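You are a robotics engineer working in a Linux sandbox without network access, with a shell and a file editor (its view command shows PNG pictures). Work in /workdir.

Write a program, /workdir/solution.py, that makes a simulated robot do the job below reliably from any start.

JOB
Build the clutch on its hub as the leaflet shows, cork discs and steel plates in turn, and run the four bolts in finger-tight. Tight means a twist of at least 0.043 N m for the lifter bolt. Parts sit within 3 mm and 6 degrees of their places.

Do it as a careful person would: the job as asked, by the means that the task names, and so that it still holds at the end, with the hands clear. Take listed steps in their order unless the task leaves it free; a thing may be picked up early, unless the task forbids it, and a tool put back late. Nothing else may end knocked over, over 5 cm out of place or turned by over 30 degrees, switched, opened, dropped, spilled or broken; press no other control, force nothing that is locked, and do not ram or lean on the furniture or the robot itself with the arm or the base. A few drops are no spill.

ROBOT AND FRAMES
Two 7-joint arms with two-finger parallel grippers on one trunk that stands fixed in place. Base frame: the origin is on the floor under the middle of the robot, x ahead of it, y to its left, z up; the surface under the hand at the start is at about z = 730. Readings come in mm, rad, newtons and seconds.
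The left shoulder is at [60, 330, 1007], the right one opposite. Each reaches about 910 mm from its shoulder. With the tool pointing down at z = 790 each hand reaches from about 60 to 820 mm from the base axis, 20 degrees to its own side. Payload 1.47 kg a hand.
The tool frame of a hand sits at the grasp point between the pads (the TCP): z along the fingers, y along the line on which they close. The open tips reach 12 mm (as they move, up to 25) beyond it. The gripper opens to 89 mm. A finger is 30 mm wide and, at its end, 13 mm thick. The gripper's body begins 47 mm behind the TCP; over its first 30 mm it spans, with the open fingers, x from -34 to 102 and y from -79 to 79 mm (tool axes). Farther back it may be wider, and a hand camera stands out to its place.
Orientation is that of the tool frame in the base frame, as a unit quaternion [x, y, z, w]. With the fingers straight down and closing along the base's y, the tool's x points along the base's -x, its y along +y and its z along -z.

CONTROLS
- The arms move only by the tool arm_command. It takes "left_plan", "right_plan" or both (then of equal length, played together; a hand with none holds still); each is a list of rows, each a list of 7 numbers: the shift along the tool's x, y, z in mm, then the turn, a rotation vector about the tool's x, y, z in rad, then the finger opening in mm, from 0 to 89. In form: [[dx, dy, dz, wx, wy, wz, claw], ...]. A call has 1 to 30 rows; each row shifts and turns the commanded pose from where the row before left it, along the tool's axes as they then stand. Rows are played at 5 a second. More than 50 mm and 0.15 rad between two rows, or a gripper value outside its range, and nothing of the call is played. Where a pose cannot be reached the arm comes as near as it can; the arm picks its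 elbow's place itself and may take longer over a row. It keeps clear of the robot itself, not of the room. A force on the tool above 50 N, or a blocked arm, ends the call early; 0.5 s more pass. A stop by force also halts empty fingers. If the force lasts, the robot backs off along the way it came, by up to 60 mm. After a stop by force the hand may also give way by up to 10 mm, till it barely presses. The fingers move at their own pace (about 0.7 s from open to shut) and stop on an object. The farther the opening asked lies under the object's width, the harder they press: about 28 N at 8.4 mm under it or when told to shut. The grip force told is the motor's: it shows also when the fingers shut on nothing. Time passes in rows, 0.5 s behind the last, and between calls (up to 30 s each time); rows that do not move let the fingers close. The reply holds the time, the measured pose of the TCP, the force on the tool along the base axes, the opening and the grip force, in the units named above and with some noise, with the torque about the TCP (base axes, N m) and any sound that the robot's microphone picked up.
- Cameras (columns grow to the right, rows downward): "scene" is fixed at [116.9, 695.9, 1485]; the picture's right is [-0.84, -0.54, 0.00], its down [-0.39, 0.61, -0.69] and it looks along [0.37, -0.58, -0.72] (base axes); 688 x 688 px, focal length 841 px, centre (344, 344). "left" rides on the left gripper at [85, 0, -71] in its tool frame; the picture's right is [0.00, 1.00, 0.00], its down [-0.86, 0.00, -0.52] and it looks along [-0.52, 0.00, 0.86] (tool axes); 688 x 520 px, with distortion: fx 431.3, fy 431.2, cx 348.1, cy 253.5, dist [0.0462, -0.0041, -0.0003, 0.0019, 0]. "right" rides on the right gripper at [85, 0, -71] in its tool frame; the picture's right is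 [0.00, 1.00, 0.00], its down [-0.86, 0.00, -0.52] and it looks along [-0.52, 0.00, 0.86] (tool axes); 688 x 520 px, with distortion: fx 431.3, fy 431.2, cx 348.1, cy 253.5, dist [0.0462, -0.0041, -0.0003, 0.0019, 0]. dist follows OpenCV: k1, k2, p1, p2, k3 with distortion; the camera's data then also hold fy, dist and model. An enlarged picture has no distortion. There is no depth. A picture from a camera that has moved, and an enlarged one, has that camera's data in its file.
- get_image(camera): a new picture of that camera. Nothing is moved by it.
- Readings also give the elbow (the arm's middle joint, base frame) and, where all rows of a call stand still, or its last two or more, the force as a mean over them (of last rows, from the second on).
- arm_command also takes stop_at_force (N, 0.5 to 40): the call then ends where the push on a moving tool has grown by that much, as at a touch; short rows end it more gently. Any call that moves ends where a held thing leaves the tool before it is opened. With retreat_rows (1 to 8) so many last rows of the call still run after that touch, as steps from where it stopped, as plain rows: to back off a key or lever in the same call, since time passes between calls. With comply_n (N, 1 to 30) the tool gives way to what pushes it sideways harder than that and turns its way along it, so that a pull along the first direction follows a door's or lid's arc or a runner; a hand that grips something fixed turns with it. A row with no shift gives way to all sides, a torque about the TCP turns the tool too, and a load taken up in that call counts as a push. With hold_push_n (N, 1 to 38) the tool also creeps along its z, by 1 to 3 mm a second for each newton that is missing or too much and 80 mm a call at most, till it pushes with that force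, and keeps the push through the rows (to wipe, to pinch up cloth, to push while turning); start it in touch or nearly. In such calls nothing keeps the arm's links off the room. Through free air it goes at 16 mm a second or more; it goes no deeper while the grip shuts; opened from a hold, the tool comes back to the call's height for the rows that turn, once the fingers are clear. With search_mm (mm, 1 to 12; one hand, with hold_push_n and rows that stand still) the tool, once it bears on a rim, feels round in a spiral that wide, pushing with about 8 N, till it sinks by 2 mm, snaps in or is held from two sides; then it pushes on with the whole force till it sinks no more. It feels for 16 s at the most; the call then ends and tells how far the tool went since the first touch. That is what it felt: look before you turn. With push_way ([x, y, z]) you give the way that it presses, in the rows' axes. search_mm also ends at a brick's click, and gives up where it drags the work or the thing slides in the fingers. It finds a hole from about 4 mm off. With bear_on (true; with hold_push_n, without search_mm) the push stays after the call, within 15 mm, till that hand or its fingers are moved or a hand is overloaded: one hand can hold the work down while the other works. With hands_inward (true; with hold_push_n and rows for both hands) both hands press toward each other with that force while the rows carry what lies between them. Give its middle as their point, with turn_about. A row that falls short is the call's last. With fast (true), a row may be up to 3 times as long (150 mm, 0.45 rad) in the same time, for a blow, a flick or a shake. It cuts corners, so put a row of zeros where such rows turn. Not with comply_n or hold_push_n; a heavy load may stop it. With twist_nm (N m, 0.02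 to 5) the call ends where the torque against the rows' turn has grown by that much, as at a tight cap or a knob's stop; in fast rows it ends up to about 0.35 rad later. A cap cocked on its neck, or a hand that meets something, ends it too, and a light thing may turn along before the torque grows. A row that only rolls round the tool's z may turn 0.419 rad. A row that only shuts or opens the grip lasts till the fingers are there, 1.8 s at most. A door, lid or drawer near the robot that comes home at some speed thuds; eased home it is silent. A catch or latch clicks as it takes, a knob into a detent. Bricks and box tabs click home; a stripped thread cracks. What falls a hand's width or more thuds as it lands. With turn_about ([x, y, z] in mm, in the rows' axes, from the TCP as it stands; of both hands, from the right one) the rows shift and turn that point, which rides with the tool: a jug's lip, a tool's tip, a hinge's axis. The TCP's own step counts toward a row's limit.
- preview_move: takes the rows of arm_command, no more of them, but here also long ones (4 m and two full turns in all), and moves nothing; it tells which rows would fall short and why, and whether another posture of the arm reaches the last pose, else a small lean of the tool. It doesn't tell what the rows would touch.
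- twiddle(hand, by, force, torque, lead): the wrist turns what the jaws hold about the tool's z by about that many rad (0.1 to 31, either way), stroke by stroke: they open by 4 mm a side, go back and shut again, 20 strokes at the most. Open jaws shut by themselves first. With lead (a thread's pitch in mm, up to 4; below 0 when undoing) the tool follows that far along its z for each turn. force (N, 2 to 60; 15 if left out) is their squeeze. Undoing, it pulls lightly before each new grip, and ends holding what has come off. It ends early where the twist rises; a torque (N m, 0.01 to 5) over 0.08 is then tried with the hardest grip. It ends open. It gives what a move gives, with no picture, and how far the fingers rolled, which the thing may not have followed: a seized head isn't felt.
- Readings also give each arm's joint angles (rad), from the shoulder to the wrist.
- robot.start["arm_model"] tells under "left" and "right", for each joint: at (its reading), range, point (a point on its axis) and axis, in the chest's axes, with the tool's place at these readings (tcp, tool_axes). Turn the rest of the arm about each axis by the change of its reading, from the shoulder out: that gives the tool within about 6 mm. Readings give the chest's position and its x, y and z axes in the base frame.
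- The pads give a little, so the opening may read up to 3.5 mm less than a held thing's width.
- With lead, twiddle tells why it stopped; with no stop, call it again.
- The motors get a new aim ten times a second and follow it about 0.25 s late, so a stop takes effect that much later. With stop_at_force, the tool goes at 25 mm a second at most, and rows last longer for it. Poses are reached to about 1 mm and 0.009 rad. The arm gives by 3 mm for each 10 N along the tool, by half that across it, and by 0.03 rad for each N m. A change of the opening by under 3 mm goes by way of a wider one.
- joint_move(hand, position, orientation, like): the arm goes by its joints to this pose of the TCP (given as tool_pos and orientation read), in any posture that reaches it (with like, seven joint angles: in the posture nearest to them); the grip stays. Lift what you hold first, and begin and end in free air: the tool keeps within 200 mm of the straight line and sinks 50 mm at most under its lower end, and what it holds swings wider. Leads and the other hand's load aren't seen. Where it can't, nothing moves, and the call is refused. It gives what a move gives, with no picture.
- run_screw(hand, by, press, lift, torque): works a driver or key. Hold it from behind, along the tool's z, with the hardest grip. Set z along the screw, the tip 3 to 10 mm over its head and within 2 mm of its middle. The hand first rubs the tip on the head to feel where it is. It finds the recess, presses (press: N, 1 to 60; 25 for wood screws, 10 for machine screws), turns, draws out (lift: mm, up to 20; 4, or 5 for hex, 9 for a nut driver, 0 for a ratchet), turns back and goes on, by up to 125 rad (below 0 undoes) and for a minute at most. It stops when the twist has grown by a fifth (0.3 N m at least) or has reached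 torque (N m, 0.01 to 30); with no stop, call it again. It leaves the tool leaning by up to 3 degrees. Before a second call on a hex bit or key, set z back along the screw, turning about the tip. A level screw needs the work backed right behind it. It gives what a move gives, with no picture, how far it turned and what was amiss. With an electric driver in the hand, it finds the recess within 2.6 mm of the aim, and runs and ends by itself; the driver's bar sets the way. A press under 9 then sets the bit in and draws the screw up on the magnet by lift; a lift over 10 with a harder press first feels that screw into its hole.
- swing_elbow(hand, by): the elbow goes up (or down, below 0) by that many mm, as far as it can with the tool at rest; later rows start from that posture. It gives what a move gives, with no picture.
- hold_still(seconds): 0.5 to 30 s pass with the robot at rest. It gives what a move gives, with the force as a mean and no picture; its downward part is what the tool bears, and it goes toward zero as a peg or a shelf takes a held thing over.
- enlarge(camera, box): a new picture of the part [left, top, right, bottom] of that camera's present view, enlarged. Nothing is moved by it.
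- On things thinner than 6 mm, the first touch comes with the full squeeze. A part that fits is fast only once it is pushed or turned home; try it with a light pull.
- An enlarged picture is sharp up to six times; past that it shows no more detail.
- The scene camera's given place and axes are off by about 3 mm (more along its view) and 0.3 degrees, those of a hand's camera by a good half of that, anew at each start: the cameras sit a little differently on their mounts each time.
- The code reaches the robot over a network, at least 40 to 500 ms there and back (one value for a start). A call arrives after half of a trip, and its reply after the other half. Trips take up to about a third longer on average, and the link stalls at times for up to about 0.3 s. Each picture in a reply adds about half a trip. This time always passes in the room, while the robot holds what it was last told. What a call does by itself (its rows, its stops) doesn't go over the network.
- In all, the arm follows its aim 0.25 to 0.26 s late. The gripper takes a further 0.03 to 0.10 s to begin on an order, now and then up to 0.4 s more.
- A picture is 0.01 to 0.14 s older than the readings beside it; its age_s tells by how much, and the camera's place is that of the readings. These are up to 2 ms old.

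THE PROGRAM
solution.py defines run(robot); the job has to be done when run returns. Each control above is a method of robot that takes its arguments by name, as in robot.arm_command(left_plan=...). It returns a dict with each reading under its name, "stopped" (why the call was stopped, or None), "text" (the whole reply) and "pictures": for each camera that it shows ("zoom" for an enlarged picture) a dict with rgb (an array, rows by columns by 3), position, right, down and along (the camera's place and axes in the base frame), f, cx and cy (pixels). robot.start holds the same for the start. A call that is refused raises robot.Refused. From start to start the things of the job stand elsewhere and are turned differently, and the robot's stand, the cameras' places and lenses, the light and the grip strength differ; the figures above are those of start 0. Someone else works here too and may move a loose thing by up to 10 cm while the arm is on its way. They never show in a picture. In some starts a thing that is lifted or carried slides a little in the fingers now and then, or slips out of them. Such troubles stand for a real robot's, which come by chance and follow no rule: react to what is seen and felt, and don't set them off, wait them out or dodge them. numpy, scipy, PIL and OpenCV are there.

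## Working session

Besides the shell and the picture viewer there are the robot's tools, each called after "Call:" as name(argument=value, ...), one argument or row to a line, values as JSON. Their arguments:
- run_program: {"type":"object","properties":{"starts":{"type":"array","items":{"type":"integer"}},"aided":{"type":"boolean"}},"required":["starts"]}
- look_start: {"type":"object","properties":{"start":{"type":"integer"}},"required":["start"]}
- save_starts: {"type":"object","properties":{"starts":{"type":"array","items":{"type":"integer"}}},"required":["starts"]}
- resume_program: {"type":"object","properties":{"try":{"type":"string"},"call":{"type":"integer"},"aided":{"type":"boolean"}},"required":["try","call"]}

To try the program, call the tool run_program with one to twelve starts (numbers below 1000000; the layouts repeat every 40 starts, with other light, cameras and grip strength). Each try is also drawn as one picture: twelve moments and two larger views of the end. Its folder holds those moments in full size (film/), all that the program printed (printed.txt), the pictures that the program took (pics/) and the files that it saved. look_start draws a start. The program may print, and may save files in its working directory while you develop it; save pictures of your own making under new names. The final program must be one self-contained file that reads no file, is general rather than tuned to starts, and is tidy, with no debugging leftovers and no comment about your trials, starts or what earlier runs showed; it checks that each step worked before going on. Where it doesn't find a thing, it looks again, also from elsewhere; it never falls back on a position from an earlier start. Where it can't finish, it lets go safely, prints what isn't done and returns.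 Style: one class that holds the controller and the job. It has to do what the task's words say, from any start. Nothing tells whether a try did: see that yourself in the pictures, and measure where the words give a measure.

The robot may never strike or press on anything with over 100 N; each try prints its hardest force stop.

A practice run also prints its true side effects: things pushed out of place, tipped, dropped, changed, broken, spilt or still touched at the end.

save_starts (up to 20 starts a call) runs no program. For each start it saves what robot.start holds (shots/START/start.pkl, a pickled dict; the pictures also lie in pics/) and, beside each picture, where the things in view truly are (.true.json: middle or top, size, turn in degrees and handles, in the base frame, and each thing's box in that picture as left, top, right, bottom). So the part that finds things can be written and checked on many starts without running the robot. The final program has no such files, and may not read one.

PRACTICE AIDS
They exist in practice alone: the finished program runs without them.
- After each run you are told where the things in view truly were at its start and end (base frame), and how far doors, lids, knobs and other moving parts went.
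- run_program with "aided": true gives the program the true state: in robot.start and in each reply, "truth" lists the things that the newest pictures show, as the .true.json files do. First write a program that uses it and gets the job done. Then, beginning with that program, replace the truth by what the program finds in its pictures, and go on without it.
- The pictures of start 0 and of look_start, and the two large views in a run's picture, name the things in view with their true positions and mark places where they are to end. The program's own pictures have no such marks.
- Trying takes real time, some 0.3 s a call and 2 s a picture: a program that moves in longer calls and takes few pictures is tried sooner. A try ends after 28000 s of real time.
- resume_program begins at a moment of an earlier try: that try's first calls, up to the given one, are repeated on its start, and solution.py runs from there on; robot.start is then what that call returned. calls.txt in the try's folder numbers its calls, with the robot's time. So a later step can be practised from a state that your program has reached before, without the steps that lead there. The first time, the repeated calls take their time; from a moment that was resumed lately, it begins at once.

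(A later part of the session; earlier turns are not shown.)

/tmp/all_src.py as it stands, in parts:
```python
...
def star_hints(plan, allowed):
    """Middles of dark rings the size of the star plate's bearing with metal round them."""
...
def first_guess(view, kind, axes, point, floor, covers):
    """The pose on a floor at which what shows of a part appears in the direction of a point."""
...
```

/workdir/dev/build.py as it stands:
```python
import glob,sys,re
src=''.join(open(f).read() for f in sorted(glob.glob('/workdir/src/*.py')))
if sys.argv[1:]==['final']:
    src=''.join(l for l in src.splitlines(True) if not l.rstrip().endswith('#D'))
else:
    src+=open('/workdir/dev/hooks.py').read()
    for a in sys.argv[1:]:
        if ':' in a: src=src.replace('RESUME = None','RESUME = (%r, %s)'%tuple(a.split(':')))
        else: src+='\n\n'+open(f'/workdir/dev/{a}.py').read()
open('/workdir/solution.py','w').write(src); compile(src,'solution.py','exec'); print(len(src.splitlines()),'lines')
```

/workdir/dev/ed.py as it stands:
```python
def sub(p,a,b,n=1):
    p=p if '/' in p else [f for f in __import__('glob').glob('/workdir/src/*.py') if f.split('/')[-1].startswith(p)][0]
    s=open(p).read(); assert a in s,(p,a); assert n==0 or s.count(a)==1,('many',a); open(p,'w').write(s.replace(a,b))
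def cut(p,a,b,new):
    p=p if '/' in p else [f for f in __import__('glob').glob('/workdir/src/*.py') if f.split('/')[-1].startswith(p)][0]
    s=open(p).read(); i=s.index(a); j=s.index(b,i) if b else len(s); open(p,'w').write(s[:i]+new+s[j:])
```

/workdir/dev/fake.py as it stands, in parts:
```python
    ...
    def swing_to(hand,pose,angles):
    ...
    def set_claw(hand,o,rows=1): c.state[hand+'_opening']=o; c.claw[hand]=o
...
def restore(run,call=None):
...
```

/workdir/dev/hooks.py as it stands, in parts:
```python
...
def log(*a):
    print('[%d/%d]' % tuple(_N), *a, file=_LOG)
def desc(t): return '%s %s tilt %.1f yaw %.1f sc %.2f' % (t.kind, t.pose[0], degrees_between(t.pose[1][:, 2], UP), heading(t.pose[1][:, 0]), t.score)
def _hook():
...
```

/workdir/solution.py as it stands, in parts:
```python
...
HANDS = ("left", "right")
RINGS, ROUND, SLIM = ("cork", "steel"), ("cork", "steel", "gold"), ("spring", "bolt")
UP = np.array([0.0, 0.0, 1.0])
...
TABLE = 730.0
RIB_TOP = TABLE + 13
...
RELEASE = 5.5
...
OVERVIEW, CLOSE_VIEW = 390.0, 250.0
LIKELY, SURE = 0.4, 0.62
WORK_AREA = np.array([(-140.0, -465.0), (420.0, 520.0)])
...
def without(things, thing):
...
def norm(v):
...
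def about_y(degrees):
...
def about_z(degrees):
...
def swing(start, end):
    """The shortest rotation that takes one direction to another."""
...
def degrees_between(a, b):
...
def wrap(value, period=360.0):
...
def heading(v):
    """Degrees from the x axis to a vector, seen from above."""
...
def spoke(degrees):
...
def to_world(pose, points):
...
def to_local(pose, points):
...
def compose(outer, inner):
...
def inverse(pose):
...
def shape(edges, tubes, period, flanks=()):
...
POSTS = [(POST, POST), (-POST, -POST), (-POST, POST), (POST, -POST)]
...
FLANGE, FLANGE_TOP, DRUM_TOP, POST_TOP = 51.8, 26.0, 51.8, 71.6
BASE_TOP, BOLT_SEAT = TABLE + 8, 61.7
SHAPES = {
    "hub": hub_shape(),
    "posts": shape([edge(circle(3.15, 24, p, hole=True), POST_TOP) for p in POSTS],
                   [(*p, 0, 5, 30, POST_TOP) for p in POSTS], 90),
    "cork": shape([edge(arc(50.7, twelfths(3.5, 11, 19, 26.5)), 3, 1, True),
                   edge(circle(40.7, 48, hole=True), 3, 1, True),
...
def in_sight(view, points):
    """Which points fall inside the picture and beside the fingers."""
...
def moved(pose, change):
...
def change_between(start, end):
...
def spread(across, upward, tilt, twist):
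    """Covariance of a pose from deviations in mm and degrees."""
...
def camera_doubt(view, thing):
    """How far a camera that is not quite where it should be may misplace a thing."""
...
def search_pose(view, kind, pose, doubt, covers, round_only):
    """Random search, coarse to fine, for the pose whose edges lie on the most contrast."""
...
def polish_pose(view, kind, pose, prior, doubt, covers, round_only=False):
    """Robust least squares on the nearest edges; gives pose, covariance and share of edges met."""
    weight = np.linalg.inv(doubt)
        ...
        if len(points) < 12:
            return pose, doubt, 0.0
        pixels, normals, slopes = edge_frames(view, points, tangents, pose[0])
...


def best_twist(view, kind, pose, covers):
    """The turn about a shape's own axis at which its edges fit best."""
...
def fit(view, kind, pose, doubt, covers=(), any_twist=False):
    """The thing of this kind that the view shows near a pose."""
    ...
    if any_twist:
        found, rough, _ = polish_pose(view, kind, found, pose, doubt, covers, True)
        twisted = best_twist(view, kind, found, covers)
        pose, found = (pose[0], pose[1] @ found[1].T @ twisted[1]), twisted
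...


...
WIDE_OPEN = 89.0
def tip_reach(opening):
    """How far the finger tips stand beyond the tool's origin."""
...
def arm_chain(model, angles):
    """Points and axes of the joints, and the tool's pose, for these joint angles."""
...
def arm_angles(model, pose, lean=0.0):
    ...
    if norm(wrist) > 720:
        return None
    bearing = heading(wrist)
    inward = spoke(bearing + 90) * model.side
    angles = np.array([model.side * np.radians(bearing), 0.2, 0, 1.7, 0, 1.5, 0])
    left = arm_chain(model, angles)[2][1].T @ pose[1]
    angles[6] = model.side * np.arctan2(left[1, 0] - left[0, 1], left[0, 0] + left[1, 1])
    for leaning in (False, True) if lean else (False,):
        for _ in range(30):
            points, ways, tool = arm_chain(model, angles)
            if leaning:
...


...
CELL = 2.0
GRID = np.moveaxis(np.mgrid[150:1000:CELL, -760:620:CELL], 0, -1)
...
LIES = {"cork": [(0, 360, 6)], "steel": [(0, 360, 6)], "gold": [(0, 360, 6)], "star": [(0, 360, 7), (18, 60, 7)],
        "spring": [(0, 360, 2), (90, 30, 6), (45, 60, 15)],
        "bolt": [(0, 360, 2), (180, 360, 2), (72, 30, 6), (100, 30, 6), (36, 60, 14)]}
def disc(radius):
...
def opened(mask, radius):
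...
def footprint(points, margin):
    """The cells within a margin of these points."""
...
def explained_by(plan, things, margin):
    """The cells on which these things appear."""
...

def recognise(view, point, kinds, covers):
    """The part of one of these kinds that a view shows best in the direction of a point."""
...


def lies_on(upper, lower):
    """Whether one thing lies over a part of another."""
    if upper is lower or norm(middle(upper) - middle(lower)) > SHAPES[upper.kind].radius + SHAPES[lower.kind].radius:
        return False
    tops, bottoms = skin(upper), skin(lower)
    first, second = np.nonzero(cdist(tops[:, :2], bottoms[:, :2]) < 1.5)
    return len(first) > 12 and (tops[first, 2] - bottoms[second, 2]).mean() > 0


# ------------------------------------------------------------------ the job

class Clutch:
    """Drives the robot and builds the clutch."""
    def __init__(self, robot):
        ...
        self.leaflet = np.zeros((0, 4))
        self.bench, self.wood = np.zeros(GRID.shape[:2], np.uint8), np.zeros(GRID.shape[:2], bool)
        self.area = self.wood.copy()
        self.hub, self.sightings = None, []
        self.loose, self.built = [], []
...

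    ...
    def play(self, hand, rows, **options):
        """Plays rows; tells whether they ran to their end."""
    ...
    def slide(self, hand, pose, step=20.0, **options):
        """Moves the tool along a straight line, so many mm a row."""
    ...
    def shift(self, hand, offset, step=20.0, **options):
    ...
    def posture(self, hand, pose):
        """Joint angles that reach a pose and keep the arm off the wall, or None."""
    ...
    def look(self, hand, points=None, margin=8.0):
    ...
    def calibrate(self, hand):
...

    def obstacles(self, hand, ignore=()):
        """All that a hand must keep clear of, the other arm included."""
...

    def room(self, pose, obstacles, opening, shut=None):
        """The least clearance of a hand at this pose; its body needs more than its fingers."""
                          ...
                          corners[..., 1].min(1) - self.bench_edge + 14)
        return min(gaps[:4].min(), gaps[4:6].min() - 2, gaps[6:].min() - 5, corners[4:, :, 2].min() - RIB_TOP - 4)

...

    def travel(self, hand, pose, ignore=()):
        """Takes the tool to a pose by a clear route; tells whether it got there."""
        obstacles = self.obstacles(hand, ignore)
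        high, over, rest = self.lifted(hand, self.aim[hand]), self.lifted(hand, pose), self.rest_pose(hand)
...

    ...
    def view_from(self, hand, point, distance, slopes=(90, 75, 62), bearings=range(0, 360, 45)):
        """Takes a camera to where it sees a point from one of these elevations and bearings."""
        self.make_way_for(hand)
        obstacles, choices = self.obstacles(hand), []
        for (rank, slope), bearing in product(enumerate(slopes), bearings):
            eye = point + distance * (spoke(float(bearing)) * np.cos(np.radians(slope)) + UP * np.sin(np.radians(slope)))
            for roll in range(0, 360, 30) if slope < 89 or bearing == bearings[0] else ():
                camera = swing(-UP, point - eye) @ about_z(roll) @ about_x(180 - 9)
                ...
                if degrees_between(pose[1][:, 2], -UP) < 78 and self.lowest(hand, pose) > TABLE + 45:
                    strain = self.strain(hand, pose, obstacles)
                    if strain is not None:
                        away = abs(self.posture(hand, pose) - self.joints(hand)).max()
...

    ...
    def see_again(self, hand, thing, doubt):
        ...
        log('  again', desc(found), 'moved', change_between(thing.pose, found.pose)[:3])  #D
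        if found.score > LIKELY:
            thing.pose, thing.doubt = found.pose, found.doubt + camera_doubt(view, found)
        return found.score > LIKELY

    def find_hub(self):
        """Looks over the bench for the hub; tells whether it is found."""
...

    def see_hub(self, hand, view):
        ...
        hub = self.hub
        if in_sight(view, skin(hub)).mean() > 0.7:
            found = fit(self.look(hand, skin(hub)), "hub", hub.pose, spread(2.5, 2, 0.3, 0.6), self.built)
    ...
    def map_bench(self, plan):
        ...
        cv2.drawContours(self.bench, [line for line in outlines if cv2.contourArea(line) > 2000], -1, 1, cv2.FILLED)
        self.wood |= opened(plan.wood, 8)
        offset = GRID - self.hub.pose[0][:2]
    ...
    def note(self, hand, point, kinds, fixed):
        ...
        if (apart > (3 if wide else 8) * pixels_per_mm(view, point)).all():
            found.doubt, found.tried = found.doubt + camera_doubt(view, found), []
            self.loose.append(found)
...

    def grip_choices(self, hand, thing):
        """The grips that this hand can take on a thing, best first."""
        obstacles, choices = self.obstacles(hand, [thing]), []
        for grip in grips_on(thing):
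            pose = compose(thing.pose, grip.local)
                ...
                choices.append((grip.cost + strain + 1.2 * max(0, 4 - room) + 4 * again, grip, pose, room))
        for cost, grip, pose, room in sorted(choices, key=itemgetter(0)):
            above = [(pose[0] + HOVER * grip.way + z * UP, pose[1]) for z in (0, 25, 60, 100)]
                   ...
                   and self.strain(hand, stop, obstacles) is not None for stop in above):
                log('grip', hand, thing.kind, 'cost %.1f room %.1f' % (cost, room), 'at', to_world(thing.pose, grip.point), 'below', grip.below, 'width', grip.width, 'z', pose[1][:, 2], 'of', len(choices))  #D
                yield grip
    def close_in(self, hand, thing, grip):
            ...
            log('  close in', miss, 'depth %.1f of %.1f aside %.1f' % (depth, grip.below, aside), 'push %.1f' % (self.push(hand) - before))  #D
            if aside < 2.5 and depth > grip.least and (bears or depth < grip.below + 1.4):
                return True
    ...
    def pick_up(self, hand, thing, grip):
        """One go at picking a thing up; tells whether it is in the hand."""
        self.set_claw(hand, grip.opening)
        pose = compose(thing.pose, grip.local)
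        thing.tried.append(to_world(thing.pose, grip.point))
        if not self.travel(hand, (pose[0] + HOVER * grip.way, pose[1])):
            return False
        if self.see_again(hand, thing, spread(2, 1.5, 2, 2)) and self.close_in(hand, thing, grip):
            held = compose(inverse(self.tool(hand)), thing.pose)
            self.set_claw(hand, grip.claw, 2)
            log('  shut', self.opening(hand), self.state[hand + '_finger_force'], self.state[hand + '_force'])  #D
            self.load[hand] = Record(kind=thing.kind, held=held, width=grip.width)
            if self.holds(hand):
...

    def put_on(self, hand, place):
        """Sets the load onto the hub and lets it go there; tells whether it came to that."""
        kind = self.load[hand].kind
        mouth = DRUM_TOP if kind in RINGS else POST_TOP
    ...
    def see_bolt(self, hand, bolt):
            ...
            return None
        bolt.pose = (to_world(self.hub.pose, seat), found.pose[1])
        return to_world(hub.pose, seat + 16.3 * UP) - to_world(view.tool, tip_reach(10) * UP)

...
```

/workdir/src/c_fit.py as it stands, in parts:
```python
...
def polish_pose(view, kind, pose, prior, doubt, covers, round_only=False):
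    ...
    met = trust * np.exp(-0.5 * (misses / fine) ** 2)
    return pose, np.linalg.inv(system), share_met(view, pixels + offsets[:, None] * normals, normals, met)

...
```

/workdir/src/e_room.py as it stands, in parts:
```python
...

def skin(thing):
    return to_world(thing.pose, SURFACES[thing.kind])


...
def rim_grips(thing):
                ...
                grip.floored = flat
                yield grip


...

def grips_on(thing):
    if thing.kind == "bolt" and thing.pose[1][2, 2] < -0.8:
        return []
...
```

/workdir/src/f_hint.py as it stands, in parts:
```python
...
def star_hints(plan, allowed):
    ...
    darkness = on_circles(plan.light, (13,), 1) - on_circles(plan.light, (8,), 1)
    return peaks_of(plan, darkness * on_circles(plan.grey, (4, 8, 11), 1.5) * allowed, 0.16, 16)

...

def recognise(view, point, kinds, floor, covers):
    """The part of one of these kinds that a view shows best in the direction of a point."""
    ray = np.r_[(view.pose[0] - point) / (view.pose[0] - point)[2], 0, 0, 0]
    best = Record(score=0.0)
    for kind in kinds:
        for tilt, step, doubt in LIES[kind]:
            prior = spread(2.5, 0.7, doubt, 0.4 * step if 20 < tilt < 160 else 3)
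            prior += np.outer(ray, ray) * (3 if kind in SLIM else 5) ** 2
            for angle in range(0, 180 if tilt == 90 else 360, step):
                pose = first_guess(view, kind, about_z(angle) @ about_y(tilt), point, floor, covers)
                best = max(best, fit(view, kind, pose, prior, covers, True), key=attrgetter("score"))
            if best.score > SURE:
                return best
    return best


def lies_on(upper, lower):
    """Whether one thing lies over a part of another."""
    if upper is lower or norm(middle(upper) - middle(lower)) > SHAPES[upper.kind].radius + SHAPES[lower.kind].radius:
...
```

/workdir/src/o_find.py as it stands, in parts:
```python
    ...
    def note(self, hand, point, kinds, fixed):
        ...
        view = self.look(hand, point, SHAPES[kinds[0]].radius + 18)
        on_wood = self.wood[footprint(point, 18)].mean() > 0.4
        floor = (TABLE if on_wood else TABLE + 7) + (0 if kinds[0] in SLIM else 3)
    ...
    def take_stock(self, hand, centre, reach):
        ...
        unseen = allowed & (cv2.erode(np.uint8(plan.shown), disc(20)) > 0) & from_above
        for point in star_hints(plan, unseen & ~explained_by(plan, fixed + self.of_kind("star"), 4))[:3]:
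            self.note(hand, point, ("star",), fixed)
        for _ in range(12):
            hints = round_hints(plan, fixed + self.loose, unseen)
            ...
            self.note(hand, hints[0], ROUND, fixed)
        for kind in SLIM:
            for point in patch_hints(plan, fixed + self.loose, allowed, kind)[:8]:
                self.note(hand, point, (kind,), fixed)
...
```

View /workdir/view/a.png

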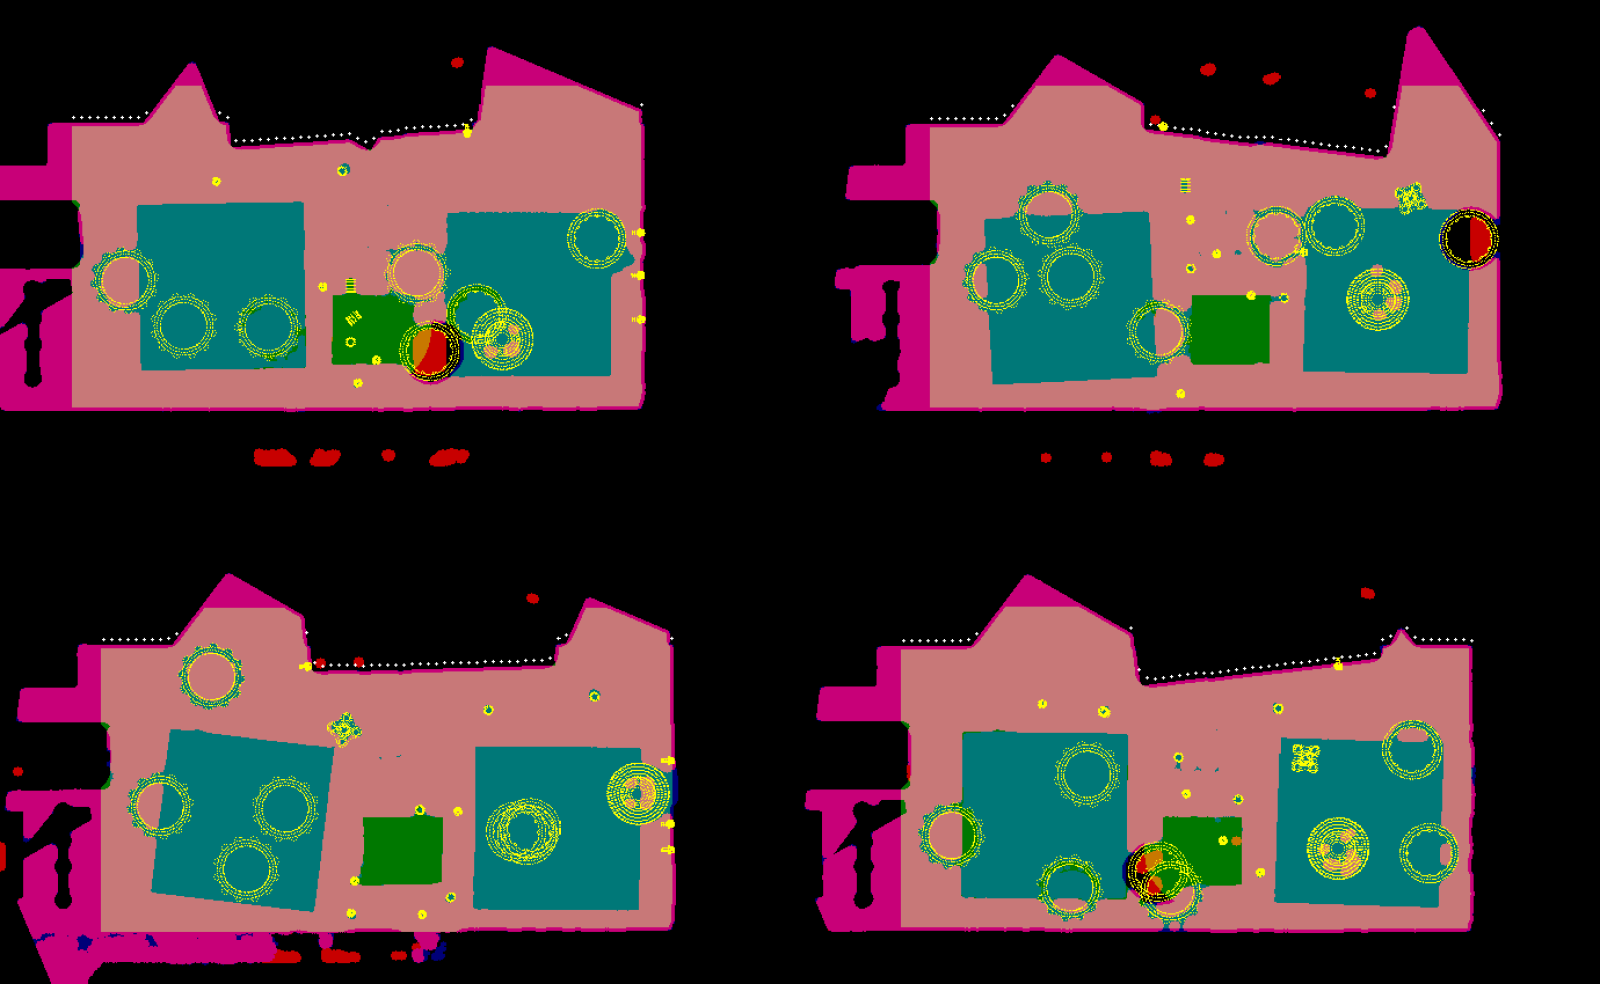

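```bash
cd /workdir/dev; cat > ../src/q_job.py <<'E'

    # --------------------------------------------------------- clearing a way

    def free_spots(self, radius, near):
        """Places on the bench with room for a part, flat ones close to a point first."""
        taken = footprint(np.vstack([skin(thing) for thing in [self.hub, *self.loose]]), 6) | ~self.area
        room, flat = (CELL * cv2.distanceTransform(np.uint8(mask), cv2.DIST_L2, 3)[::8, ::8] for mask in (~taken, self.plain))
        cost = norm(GRID[::8, ::8] - near[:2]) / 100 + 3 * (flat < radius) + np.maximum(0, radius + 50 - room) / 10
        fits = room > radius + 15
        return GRID[::8, ::8][fits][np.argsort(cost[fits])]

    def park(self, hand):
        """Sets the load down on a free spot of the bench, or failing that where it is."""
        load, obstacles = self.load[hand], self.obstacles(hand)
        start = compose(self.tool(hand), load.held)
        level = swing(start[1][:, 2], UP) @ start[1]
        spots = self.free_spots(SHAPES[load.kind].radius, (start[0] + self.hub.pose[0]) / 2)
        poses = (compose((np.r_[spot, RIB_TOP + 8], about_z(yaw) @ level), inverse(load.held))
                 for spot, yaw in product(spots[:120:3], (0, 45, -45, 90, -90)))
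        poses = (pose for pose in poses if self.room(moved(pose, np.r_[-12 * UP, 0, 0, 0]), obstacles, load.width + 9) > 6
                 and self.strain(hand, pose, obstacles) is not None)
        any(self.travel(hand, pose) for pose in islice(poses, 5))
        self.shift(hand, (TABLE - 1 - self.lowest(hand, self.aim[hand])) * UP, 2, stop_at_force=3)
        if self.holds(hand):
            self.loose.append(Record(kind=load.kind, pose=compose(self.tool(hand), load.held), score=1.0,
                                     doubt=spread(2, 3, 5, 3)))
            log('PARKED', desc(self.loose[-1]))  #D
        self.let_go(hand, load.width + 9)
        self.shift(hand, 30 * UP, 6)

    def shove_choices(self, thing):
        """The shoves that an arm can give a thing, each with its hand and its cost."""
        obstacles = self.surroundings(thing)
        near = obstacles[norm(obstacles[:, :3] - middle(thing)) < 260]
        shoves = sorted(shoves_for(thing, near, self.hub), key=lambda shove: shove.cost + 3 * self.tries_at(shove.start))
        for shove in shoves:
            position, axes = shove.start
            stops = [(position + offset, axes) for offset in
                     (*np.outer(np.linspace(0, shove.length, 8), shove.way), *np.outer((-20, -DRAW_BACK), axes[:, 2]))]
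            if all(self.room(stop, near, shove.opening, floor=BASE_TOP + 2) > 0.7 for stop in stops):
                for hand in HANDS:
                    strains = [self.strain(hand, stop, obstacles) for stop in (stops[0], stops[7], self.lifted(hand, stops[-1]))]
                    if None not in strains:
                        yield shove.cost + 3 * self.tries_at(shove.start) + 0.5 * max(strains), hand, shove

    def shove(self, thing):
        """Pushes a thing with the side of a finger to where it can be gripped."""
        for _, hand, shove in sorted(islice(self.shove_choices(thing), 12), key=itemgetter(0))[:5]:
            position, axes = shove.start
            log('SHOVE', hand, desc(thing), 'rel', middle(thing) - self.hub.pose[0], 'way', shove.way, shove.length, 'z', axes[:, 2], 'cost %.1f' % shove.cost)  #D
            self.tried.append(shove.start)
            self.make_way_for(hand)
            self.set_claw(hand, shove.opening)
            if not self.travel(hand, (position - DRAW_BACK * axes[:, 2], axes)):
                continue
            if norm(position - self.hub.pose[0]) < 130:
                position = position + self.see_hub(hand, self.look(hand))[0].pose[0] - self.hub.pose[0]
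            if not self.slide(hand, (position, axes), 3, stop_at_force=4):
                self.shift(hand, -1.5 * axes[:, 2], 2)
            if norm(self.aim[hand][0] - position) < 7:
                self.shift(hand, shove.length * shove.way, 3, stop_at_force=12)
                log('  shoved', self.aim[hand][0] - position)  #D
                thing.pose = (thing.pose[0] + shove.way * ((self.aim[hand][0] - position) @ shove.way - 5), thing.pose[1])
                self.shift(hand, -3 * shove.way, 3)
            self.shift(hand, -DRAW_BACK * axes[:, 2], 6, stop_at_force=12)
            thing.failures = 0
            self.look_at(thing)
            return
        log('NO SHOVE', desc(thing))  #D

    def clear_under_flange(self, kind):
        """Finds all four parts of a kind and brings out those that cannot be gripped under the flange."""
        for _ in range(8):
            self.search(kind, len(POSTS))
            stuck = [thing for thing in self.of_kind(kind) if self.off_axis(thing) < FLANGE + 14 and not self.best_grip(thing)]
            if not stuck:
                break
            if self.look_at(stuck[0]):
                self.shove(stuck[0])

    # --------------------------------------------------------------- fetching

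    def off_axis(self, thing):
        return norm((middle(thing) - self.hub.pose[0])[:2])

    def look_at(self, thing):
        """Takes stock close to a thing; tells whether it is still there."""
        place = middle(thing)
        if thing.kind in SLIM and self.off_axis(thing) < FLANGE + 6 and self.height_of(thing) < FLANGE_TOP:
            self.peek_under(heading(place - self.hub.pose[0]))
        else:
            self.inspect(place, CLOSE_VIEW)
        if any(other is thing for other in self.loose):
            return True
        if not any(norm(middle(other) - place) < 40 for other in self.of_kind(thing.kind)):
            self.inspect(place, OVERVIEW)
        return False

    def effort(self, thing):
        """How hard a part is to take; one that is left on the hub comes before all others."""
        return (8 * any(lies_on(other, thing) for other in self.loose) - 3 * any(lies_on(thing, other) for other in self.loose)
                - 30 * (self.height_of(thing) > FLANGE_TOP - 2) + thing.failures + self.off_axis(thing) / 200)

    def top_of_pile(self, thing):
        for _ in range(4):
            thing = next((other for other in self.loose if lies_on(other, thing)), thing)
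        return thing

    def best_grip(self, thing):
        """The hand and the grip that suit a thing best, or None."""
        choices = []
        over_hub = (self.hub.pose[0] + 100 * UP, hand_axes(180, 0))
        for rank, hand in enumerate(self.hands_for(middle(thing))):
            handicap = 1.5 * rank + 2 * (self.posture(hand, over_hub) is None) + 6 * self.setbacks.count((hand, thing.kind))
            if not choices or handicap < choices[0][0]:
                choices += [(cost + handicap, hand, grip) for cost, grip in islice(self.grip_choices(hand, thing), 1)]
        return min(choices, key=itemgetter(0))[1:] if choices else None

    def fetch(self, kind):
        """Picks up a part of a kind, first clearing what is in its way; gives the hand that holds it, or None."""
        for _ in range(14):
            if not self.search(kind, 1):
                break
            wanted = min(self.of_kind(kind), key=self.effort)
            if not self.look_at(wanted):
                continue
            thing = self.top_of_pile(wanted)
            choice = self.best_grip(thing)
            thing.failures += 1
            if choice is None or thing.failures > 3 and thing.kind not in ROUND:
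                self.shove(thing)
            elif self.pick_up(choice[0], thing, choice[1]):
                if thing.kind == kind:
                    return choice[0]
                self.park(choice[0])
        return None

    # --------------------------------------------------------------- building

    def see_on_hub(self, hand, kind, place):
        """The part that has been let go over a place, with its pose taken against the hub, or None."""
        if not self.view_from(hand, self.hub.pose[0] + DRUM_TOP * UP, 220, (62, 72, 52)):
            return None
        points = skin(self.hub)
        view = self.look(hand, points[points[:, 2] > BASE_TOP + 15], 10)
        seat = Record(kind=kind, pose=compose(self.hub.pose, place))
        hub = fit(view, "hub", self.hub.pose, spread(1.5, 1.5, 0.3, 0.3), [seat, *self.built])
        rises = np.arange(0, (DRUM_TOP if kind in RINGS else POST_TOP) + 4 - place[0][2], 6)
        found = max((fit(view, kind, compose(hub.pose, (place[0] + rise * UP, place[1])), spread(1, 3, 4, 2),
                         [hub], kind == "spring") for rise in rises), key=attrgetter("score"))
        log('RESULT', desc(found), to_local(hub.pose, found.pose[0]), 'for', place[0], 'hub %.2f' % hub.score)  #D
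        found.pose, found.failures = compose(self.hub.pose, compose(inverse(hub.pose), found.pose)), 0
        return found if found.score > LIKELY else None

    def misfit(self, part, place):
        """How far a part is from its place: sideways and upward in mm, tilt and twist in degrees."""
        offset, axes = compose(inverse(compose(self.hub.pose, place)), part.pose)
        twist = 0 if part.kind in SLIM else wrap(heading(axes[:, 0]), SHAPES[part.kind].period)
        return np.array([norm(offset[:2]), offset[2], degrees_between(axes[:, 2], UP), twist])

    def settle(self, hand, part, twist):
        """Presses lightly on both sides of a disc or plate on the drum and turns it back by its twist."""
        self.set_claw(hand, 85)
        obstacles, over = self.obstacles(hand), self.hub.pose[0] + (DRUM_TOP + 10 + tip_reach(85)) * UP
        poses = [(over, hand_axes(yaw, 0)) for yaw in (180, 135, 225, 90, 270)]
        if any(self.travel(hand, pose) for pose in poses if self.strain(hand, pose, obstacles) is not None):
            self.shift(hand, (self.height_of(part) - DRUM_TOP - 10) * UP, 2, stop_at_force=3)
            rolls = [np.radians(twist) / 4] * 4 if abs(twist) > 2.5 else [0.04, -0.04, -0.04, 0.04]
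            self.play(hand, [[0, 0, 0, 0, 0, roll, 85] for roll in [0, 0, *rolls, 0]], hold_push_n=3)
            self.shift(hand, (over[2] - self.aim[hand][0][2]) * UP, 5)

    def seat(self, hand, kind, place):
        """Checks the part that has been let go and helps it down; tells whether it is in its place."""
        for attempt in range(4):
            part = self.see_on_hub(hand, kind, place) or self.see_on_hub(hand, kind, place)
            if part is None:
                return False
            miss = self.misfit(part, place)
            if (abs(miss) < (2.4, 2.2, 4.5, 4.5)).all():
                self.built.append(part)
                return True
            log('MISFIT', miss)  #D
            if miss[1] < -2.2 and kind in RINGS:
                return False
            if kind not in RINGS or miss[0] > 4 or attempt == 3:
                break
            self.settle(hand, part, miss[3])
        part.doubt = spread(1.5, 1.5, 2, 2)
        self.loose.append(part)
        return False

    def tighten(self, hand, place):
        """Runs in the bolt that has been let go in its post; tells whether it is there."""
        bolt = Record(kind="bolt", pose=compose(self.hub.pose, place), seen=False, tight=False)
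        self.built.append(bolt)
        for worker in (hand, hand, *without(HANDS, hand)):
            self.make_way_for(worker)
            bolt.tight = self.run_in(worker, bolt)
            if bolt.tight:
                break
        if not bolt.seen:
            self.built.pop()
        return bolt.seen

    def add_part(self, kind, place):
        """Fetches a part and fits it; tells whether it is in its place."""
        for _ in range(6):
            hand = self.fetch(kind)
            if hand is None:
                return False
            turned = self.put_on(hand, place)
            if turned is None and self.holds(hand):
                self.setbacks.append((hand, kind))
                self.shift(hand, 20 * UP, 5)
                self.park(hand)
                continue
            self.let_go(hand, self.load[hand].width + RELEASE)
            self.shift(hand, 25 * UP, 8)
            if turned is not None and (self.tighten(hand, turned) if kind == "bolt" else self.seat(hand, kind, turned)):
                return True
            self.inspect(self.hub.pose[0], 300)
        return False

    def build(self):
        """Builds the clutch; gives what is not done, or None."""
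        for hand in HANDS:
            self.swing_to(hand, self.rest_pose(hand), self.posture(hand, self.rest_pose(hand)))
            self.set_claw(hand, WIDE_OPEN)
            self.calibrate(hand)
        if not self.find_hub():
            return "the hub was not found, so nothing is built"
        self.survey()
        for t in sorted(self.loose, key=attrgetter('kind')): log('LOOSE', middle(t), desc(t))  #D
        return self.follow_leaflet()

    def follow_leaflet(self):
        for number, (kind, position) in list(enumerate(STEPS))[len(self.built):]:
            log('STEP', number, kind, self.state['t'], 'cpu %.0f' % _time.process_time())  #D
            if kind == "star":
                self.clear_under_flange("bolt")
            if not self.add_part(kind, (np.array(position, float), np.eye(3))):
                return "these parts are not fitted: " + ", ".join(NAMES[name] for name, _ in STEPS[number:])
        slack = sum(part.kind == "bolt" and not part.tight for part in self.built)
        return f"{slack} of the bolts did not come tight" if slack else None

    def work(self):
        """Does the job, then empties the hands and takes them clear."""
        try:
            undone = self.build()
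        except self.robot.Refused as refusal:
            undone = f"the work was broken off with {len(self.built)} of {len(STEPS)} parts fitted ({refusal})"
        for hand in HANDS:
            if self.load[hand]:
                self.park(hand)
            self.rest(hand)
        print(f"Not done: {undone}." if undone else "The clutch is built and its four bolts are finger-tight.")


def run(robot):
    Clutch(robot).work()
E
python3 - <<'E'
from ed import *
# score and proof
sub('c_fit','return pose, np.linalg.inv(system), share_met(view, pixels + offsets[:, None] * normals, normals, met)','''return Record(kind=kind, pose=pose, doubt=np.linalg.inv(system), score=met.sum() / max(len(met), 30),
                  proof=share_met(view, pixels + offsets[:, None] * normals, normals, met))''')
sub('c_fit','return pose, doubt, 0.0','return Record(kind=kind, pose=pose, doubt=doubt, score=0.0, proof=0.0)')
sub('c_fit','gives pose, covariance and share of edges met."""','the score is the share of edges that are met."""')
cut('c_fit','        found, rough, _ = polish','        twisted =','''        rough = polish_pose(view, kind, found, pose, doubt, covers, True)
''')
cut('c_fit','        twisted =',None,'''        twisted = best_twist(view, kind, rough.pose, covers)
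        pose = (pose[0], pose[1] @ rough.pose[1].T @ twisted[1])
        found = search_pose(view, kind, twisted, 2 * rough.doubt + spread(0.4, 0.6, 1, 1), covers, False)
    return polish_pose(view, kind, found, pose, doubt, covers)


def convincing(found, extra=0.0):
    """Whether a fit is good enough; a bolt has so few edges that it has to prove more."""
    return found.score > LIKELY + extra and (found.kind != "bolt" or found.proof > 0.3 + extra)
''')
sub('f','0.16, 16)','0.36, 16)')
cut('f','def recognise','def lies_on','''def recognise(view, point, kinds, floor, covers):
    """The part of one of these kinds that a view shows best in the direction of a point."""
    ray = np.r_[(view.pose[0] - point) / (view.pose[0] - point)[2], 0, 0, 0]
    fits = []
    for kind in kinds:
        for tilt, step, doubt in LIES[kind]:
            prior = spread(2.5, 0.7, doubt, 0.4 * step if 20 < tilt < 160 else 3) + 4.5 ** 2 * np.outer(ray, ray)
            for angle in range(0, 180 if tilt == 90 else 360, step):
                pose = first_guess(view, kind, about_z(angle) @ about_y(tilt), point, floor, covers)
                found = fit(view, kind, pose, prior, covers, True)
                fits.append((found.score + found.proof - 0.012 * doubt, found))
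            best = max(fits, key=itemgetter(0))[1]
            if convincing(best, 0.2):
                return best
    return best


''')
sub('a_base','LIKELY, SURE = 0.4, 0.62','LIKELY = 0.4\nDRAW_BACK = 45.0')
cut('o_find','        if found.score > LIKELY:\n            thing.pose','    def find_hub','''        if convincing(found):
            thing.pose, thing.doubt = found.pose, found.doubt + camera_doubt(view, found)
        return convincing(found)

''')
cut('o_find','        self.wood |=','        feet =','''        self.plain |= opened(plan.shown & (abs(plan.edges) < 0.3), 12)
        offset = GRID - self.hub.pose[0][:2]
        inside = ((offset > WORK_AREA[0]) & (offset < WORK_AREA[1])).all(-1)
        rows, columns = ((self.bench * inside).sum(axis) > 40 for axis in (1, 0))
        self.bench_edge = min([self.bench_edge, *GRID[0, columns, 1]])
        beyond = np.cumsum(opened(self.bench == 0, 16) & (offset[..., 0] > 265), 0) > 0
        self.area = cv2.erode(np.uint8(np.outer(rows, columns) & ~beyond), disc(8)) > 0
''')
cut('o_find','        on_wood =','        wide =','''        on_base = (abs(to_local(self.hub.pose, point)[:2]) < BASE_SIZE).all()
        floor = BASE_TOP if on_base or kinds[0] not in SLIM else TABLE + 3
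        found = recognise(view, point, kinds, floor, fixed + (self.loose if kinds == ROUND else []))
        log('  hint', kinds[0], point[:2], 'proof %.2f' % found.proof, desc(found))  #D
        if not convincing(found, 0.06):
            return
''')
sub('o_find','found.doubt, found.tried = found.doubt + camera_doubt(view, found), []','found.doubt, found.failures = found.doubt + camera_doubt(view, found), 0')
sub('o_find','''        for point in star_hints(plan, unseen & ~explained_by(plan, fixed + self.of_kind("star"), 4))[:3]:
            self.note(hand, point, ("star",), fixed)
''','')
sub('o_find','''        for kind in SLIM:
            for point in patch''','''        for point in star_hints(plan, allowed & ~explained_by(plan, fixed + self.of_kind("star") + self.of_kind("gold"), 6))[:2]:
            self.note(hand, point, ("star",), fixed)
        for kind in SLIM:
            for point in patch''')
sub('o_find','in_sight(view, skin(hub)).mean() > 0.7','in_sight(view, skin(hub)).mean() > 0.6')
sub('m_core','''        self.bench, self.wood = np.zeros(GRID.shape[:2], np.uint8), np.zeros(GRID.shape[:2], bool)
        self.area = self.wood.copy()
''','''        self.bench = np.zeros(GRID.shape[:2], np.uint8)
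        self.area, self.plain = self.bench > 0, self.bench > 0
        self.tried, self.setbacks = [], []
''')
sub('q_job','''score=1.0,
                                     doubt=spread(2, 3, 5, 3)))''','''failures=0,
                                     doubt=spread(2, 3, 5, 3)))''')
sub('b_sh','BASE_TOP, BOLT_SEAT = TABLE + 8, 61.7\n','''BASE_SIZE, BASE_TOP, BOLT_SEAT = np.array([58.6, 68.4]), TABLE + 8, 61.7
STEPS = [*[(RINGS[k % 2], (0, 0, FLANGE_TOP - 0.2 + 2.22 * k)) for k in range(7)], ("gold", (0, 0, 41.8)),
         *[("spring", (*post, 46.0)) for post in POSTS], ("star", (0, 0, 68.2)), *[("bolt", (*post, 68.0)) for post in POSTS]]
NAMES = {"cork": "cork disc", "steel": "steel plate", "gold": "pressure plate", "spring": "spring",
         "star": "star plate", "bolt": "bolt"}
''')
cut('n_tr','    def obstacles','    def room','''    def surroundings(self, apart_from=None):
        """All that stands on the bench."""
        things = without([self.hub, *self.built, *self.loose], apart_from) if self.hub else []
        base = [balls(to_world(self.hub.pose, BASE_PLATE), 3)] if self.hub else []
        return np.vstack([self.leaflet, *base] + [balls(skin(thing), 0) for thing in things])

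    def obstacles(self, hand):
        """All that a hand must keep clear of, the other arm included."""
        other = HANDS[1 - HANDS.index(hand)]
        points, _, tool = arm_chain(self.arms[other], self.joints(other))
        others_hand = to_world(tool, [(0, 0, -20), (0, -35, -70), (0, 35, -70), (55, 0, -80), (0, 0, -140)])
        return np.vstack([self.surroundings(), arm_balls(points) + [0, 0, 0, 20], balls(others_hand, 70)])

''')
sub('n_tr','def room(self, pose, obstacles, opening, shut=None):','def room(self, pose, obstacles, opening, shut=None, floor=RIB_TOP + 4):')
sub('n_tr','.min() - RIB_TOP - 4)','.min() - floor)')
sub('n_tr','def travel(self, hand, pose, ignore=()):','def travel(self, hand, pose):')
sub('n_tr','self.obstacles(hand, ignore)','self.obstacles(hand)')
sub('e_room','''

def skin(thing):''','''BASE_PLATE = np.mgrid[-56:57:4, -66:67:4, -3:-2].reshape(3, -1).T


def skin(thing):''')
s=open('../src/e_room.py').read()
s+='''

def clear_run(thing, way, obstacles):
    """How far a thing has to be pushed one way till it stands free, or None if it meets something first."""
    points, centre = skin(thing), middle(thing)
    radius = norm((points - centre)[:, :2]).max()
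    above = obstacles[obstacles[:, 2] + obstacles[:, 3] > points[:, 2].min() + 3.5]
    beside = above[above[:, 2] - above[:, 3] < points[:, 2].max() - 3]
    for length in np.arange(4.0, 80, 4):
        free, passing = ((norm(group[:, :2] - (centre + length * way)[:2]) - group[:, 3]).min(initial=99.0)
                         for group in (above, beside))
        if passing < min(radius, 8) - 2:
            return None
        if length > 12 and free > radius + 3:
            return length
    return None


def shoves_for(thing, obstacles, hub):
    """Pushes with the side of one slanting finger of the open hand, or of both fingers shut."""
    points, centre = skin(thing), middle(thing)
    on_base = (abs(to_local(hub.pose, centre)[:2]) < BASE_SIZE).all()
    height = (BASE_TOP if on_base else points[:, 2].min() + 1) + (14 if is_upside_down(thing) else 1.5)
    for angle in range(0, 360, 10):
        way = spoke(float(angle))
        length = clear_run(thing, way, obstacles)
        if length is None:
            continue
        drops = on_base and (abs(to_local(hub.pose, centre + length * way)[:2]) > BASE_SIZE - 3).any()
        behind = centre - way * (((centre - points) @ way).max() + 20.5)
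        for side, flip, bite, (rank, slope) in product((-90, 90), (-1, 1), (8, 6, 4, 2), enumerate((90, 60, 45, 38, 32, 27))):
            ahead, slant, opening = spoke(angle + side + 0.0), np.radians(slope), WIDE_OPEN * (slope < 50)
            along = ahead * np.cos(slant) - UP * np.sin(slant)
            axes = np.c_[flip * way, np.cross(along, flip * way), along]
            tip = np.r_[(behind + bite * ahead)[:2], height + 9.5 * np.cos(slant) + 1.2 * (slope < 35)]
            start = (tip - axes @ [0, -np.sign(axes[2, 1]) * opening / 2, tip_reach(opening)], axes)
            cost = length / 25 + 0.3 * rank + 0.1 * (7 - bite) ** 2 + 3 * max(0, -way[0]) + 1.5 * drops
            yield Record(start=start, way=way, length=length + 5, opening=opening, cost=cost)
'''
s=s.replace('''def grips_on(thing):
    if thing.kind == "bolt" and thing.pose[1][2, 2] < -0.8:''','''def is_upside_down(thing):
    return thing.kind == "bolt" and thing.pose[1][2, 2] < -0.8


def grips_on(thing):
    if is_upside_down(thing):''')
open('../src/e_room.py','w').write(s)
cut('p_h','    def grip_choices','        for grip in grips_on','''    def tries_at(self, pose):
        """How often the tool has been set to work at about this pose."""
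        changes = (change_between(pose, tried) for tried in self.tried if norm(pose[0] - tried[0]) < 15)
        return sum(norm(change[3:]) < 0.5 for change in changes)

    def grip_choices(self, hand, thing):
        """The grips that this hand can take on a thing with their costs, best first."""
        obstacles, choices = self.surroundings(thing), []
''')
cut('p_h','            strain = self.strain(hand, pose, obstacles)\n            room','        for cost, grip','''            room = self.room(pose, obstacles, grip.opening, grip.width)
            strain = self.strain(hand, pose, obstacles) if room > -0.3 else None
            if strain is not None:
                choices.append((grip.cost + strain + 1.2 * max(0, 4 - room) + 4 * self.tries_at(pose), grip, pose, room))
''')
sub('p_h','                yield grip\n','                yield cost, grip\n')
sub('p_h','''        self.set_claw(hand, grip.opening)
        pose = compose(thing.pose, grip.local)
        thing.tried.append(to_world(thing.pose, grip.point))
''','''        self.make_way_for(hand)
        self.set_claw(hand, grip.opening)
        pose = compose(thing.pose, grip.local)
        self.tried.append(pose)
''')
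sub('p_h','''            held = compose(inverse(self.tool(hand)), thing.pose)
''','''            held = compose(inverse(self.tool(hand)), thing.pose)
            if thing.kind == "spring" and held[1][2, 2] > 0:
                held = compose(held, (SHAPES["spring"].height * UP, about_y(180)))
''')
sub('p_h','self.see_again(hand, thing, spread(2, 1.5, 2, 2))','self.see_again(hand, thing, thing.doubt + spread(1, 1, 1, 1))')
sub('p_h','(bears or depth < grip.below + 1.4)','(bears or grip.floored or depth < grip.below + 1.4)')
cut('p_h','    def put_on','        kind =','''    def put_on(self, hand, place):
        """Brings the load to where it can be let go; gives its place as it is turned, or None."""
''')
sub('p_h','''        else:
            return False
        for _ in range(3):
            if not self.line_up(hand, turned, height, 0.9 if kind in RINGS else 0.7):
                return False
            if kind in RINGS or self.sink(hand, height - depth, height - max(depth + 1, mouth - 2.5)):
                return True
            self.shift(hand, 6 * UP, 3)
        return False''','''        else:
            return None
        for _ in range(3):
            if not self.line_up(hand, turned, height, 0.9 if kind in RINGS else 0.7):
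                return None
            if kind in RINGS or self.sink(hand, height - depth, height - max(depth + 1, mouth - 2.5)):
                return turned
            self.shift(hand, 6 * UP, 3)
        return None''')
sub('p_h','        bolt.pose = (to_world(self.hub.pose, seat), found.pose[1])\n','        bolt.pose, bolt.seen = (to_world(self.hub.pose, seat), found.pose[1]), True\n')
sub('/workdir/dev/hooks.py',"t.score)","getattr(t, 'score', 0))")
sub('/workdir/dev/lib.py',"t.score)","getattr(t,'score',0))")
E
cat > q2.py <<'E'
from fake import *
import lib
for s,kind,rel in ((9,'spring',None),(13,'spring',(-13,-35,0)),(3,'bolt',None)):
    c=restore(f'054_start{s}'); c.tried=[]; c.setbacks=[]
    if rel: c.loose.append(Record(kind=kind,pose=(c.hub.pose[0]+rel,np.eye(3))))
    for t in c.loose:
        if t.kind in SLIM and (c.off_axis(t)<70 or is_upside_down(t)):
            t0=time.time(); g=c.best_grip(t); print(s,desc(t),'r %.0f'%c.off_axis(t),g and g[0],'%.1fs'%(time.time()-t0)); t0=time.time()
            for cost,h,sh in sorted(islice(c.shove_choices(t),12),key=itemgetter(0))[:2]: print('    %.1f'%cost,h,sh.way,sh.length,sh.start[1][:,2],'%.1f'%sh.cost,'%.1fs'%(time.time()-t0))
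E
python3 q2.py; cd ..; python3 dev/build.py; python3 -m pyflakes solution.py 2>&1 | head
```

```text
9 spring [407.93  14.58 738.45] tilt 1.6 yaw -105.1 sc 0.74 r 45 None 1.9s
    2.3 right [0.64 0.77 0.  ] 37.0 [ 0.6  -0.51 -0.62] 2.3 2.8s
    2.6 right [0.77 0.64 0.  ] 45.0 [ 0.51 -0.6  -0.62] 2.6 2.8s
9 spring [456.55   0.01 746.36] tilt 87.7 yaw 47.3 sc 0.60 r 39 None 0.1s
    7.3 left [ 0.87 -0.5   0.  ] 65.0 [-0.39 -0.68 -0.62] 7.3 6.4s
    7.7 left [ 0.87 -0.5   0.  ] 65.0 [-0.39 -0.68 -0.62] 7.3 6.4s
9 bolt [376.74 -30.67 737.69] tilt 0.7 yaw -13.2 sc 0.72 r 54 None 1.8s
    2.5 left [-0. -1.  0.] 33.0 [ 0.79 -0.   -0.62] 2.1 0.8s
    2.5 left [-0. -1.  0.] 33.0 [ 0.79 -0.   -0.62] 2.1 0.8s
grip right bolt cost 3.2 room 1.6 at [ 488.41 -159.37  756.68] below 3.5 width 10.5 z [ 0.15 -0.21 -0.97] of 33
grip left bolt cost 2.9 room 1.6 at [ 488.41 -159.37  756.68] below 3.5 width 10.5 z [ 0.15 -0.21 -0.97] of 26
13 bolt [ 488.43 -159.43  738.18] tilt 0.2 yaw -24.5 sc 0.58 r 68 right 2.0s
    2.8 right [0.94 0.34 0.  ] 21.0 [-0.24  0.66 -0.71] 2.8 5.4s
    2.8 right [0.94 0.34 0.  ] 21.0 [-0.24  0.66 -0.71] 2.8 5.4s
13 spring [ 417.31 -159.86  738.  ] tilt 0.0 yaw 0.0 sc 0.00 r 37 None 1.6s
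    5.1 right [ 0.87 -0.5   0.  ] 53.0 [ 0.45  0.77 -0.45] 4.3 7.7s
    5.5 right [ 0.87 -0.5   0.  ] 53.0 [ 0.45  0.77 -0.45] 4.3 7.7s
3 bolt [ 342.01 -175.5   750.72] tilt 179.2 yaw -167.4 sc 0.80 r 108 None 0.0s
    0.7 left [1. 0. 0.] 21.0 [ 0. -0. -1.] 0.7 0.5s
    0.7 left [1. 0. 0.] 21.0 [ 0. -0. -1.] 0.7 0.5s
3 bolt [ 396.87 -110.61  737.66] tilt 0.7 yaw 10.0 sc 0.73 r 39 None 1.5s
    5.1 right [0.94 0.34 0.  ] 53.0 [-0.3   0.84 -0.45] 5.0 8.7s
    5.3 right [0.94 0.34 0.  ] 53.0 [-0.3   0.84 -0.45] 5.0 8.7s
1933 lines
python3.13: No module named pyflakes
```

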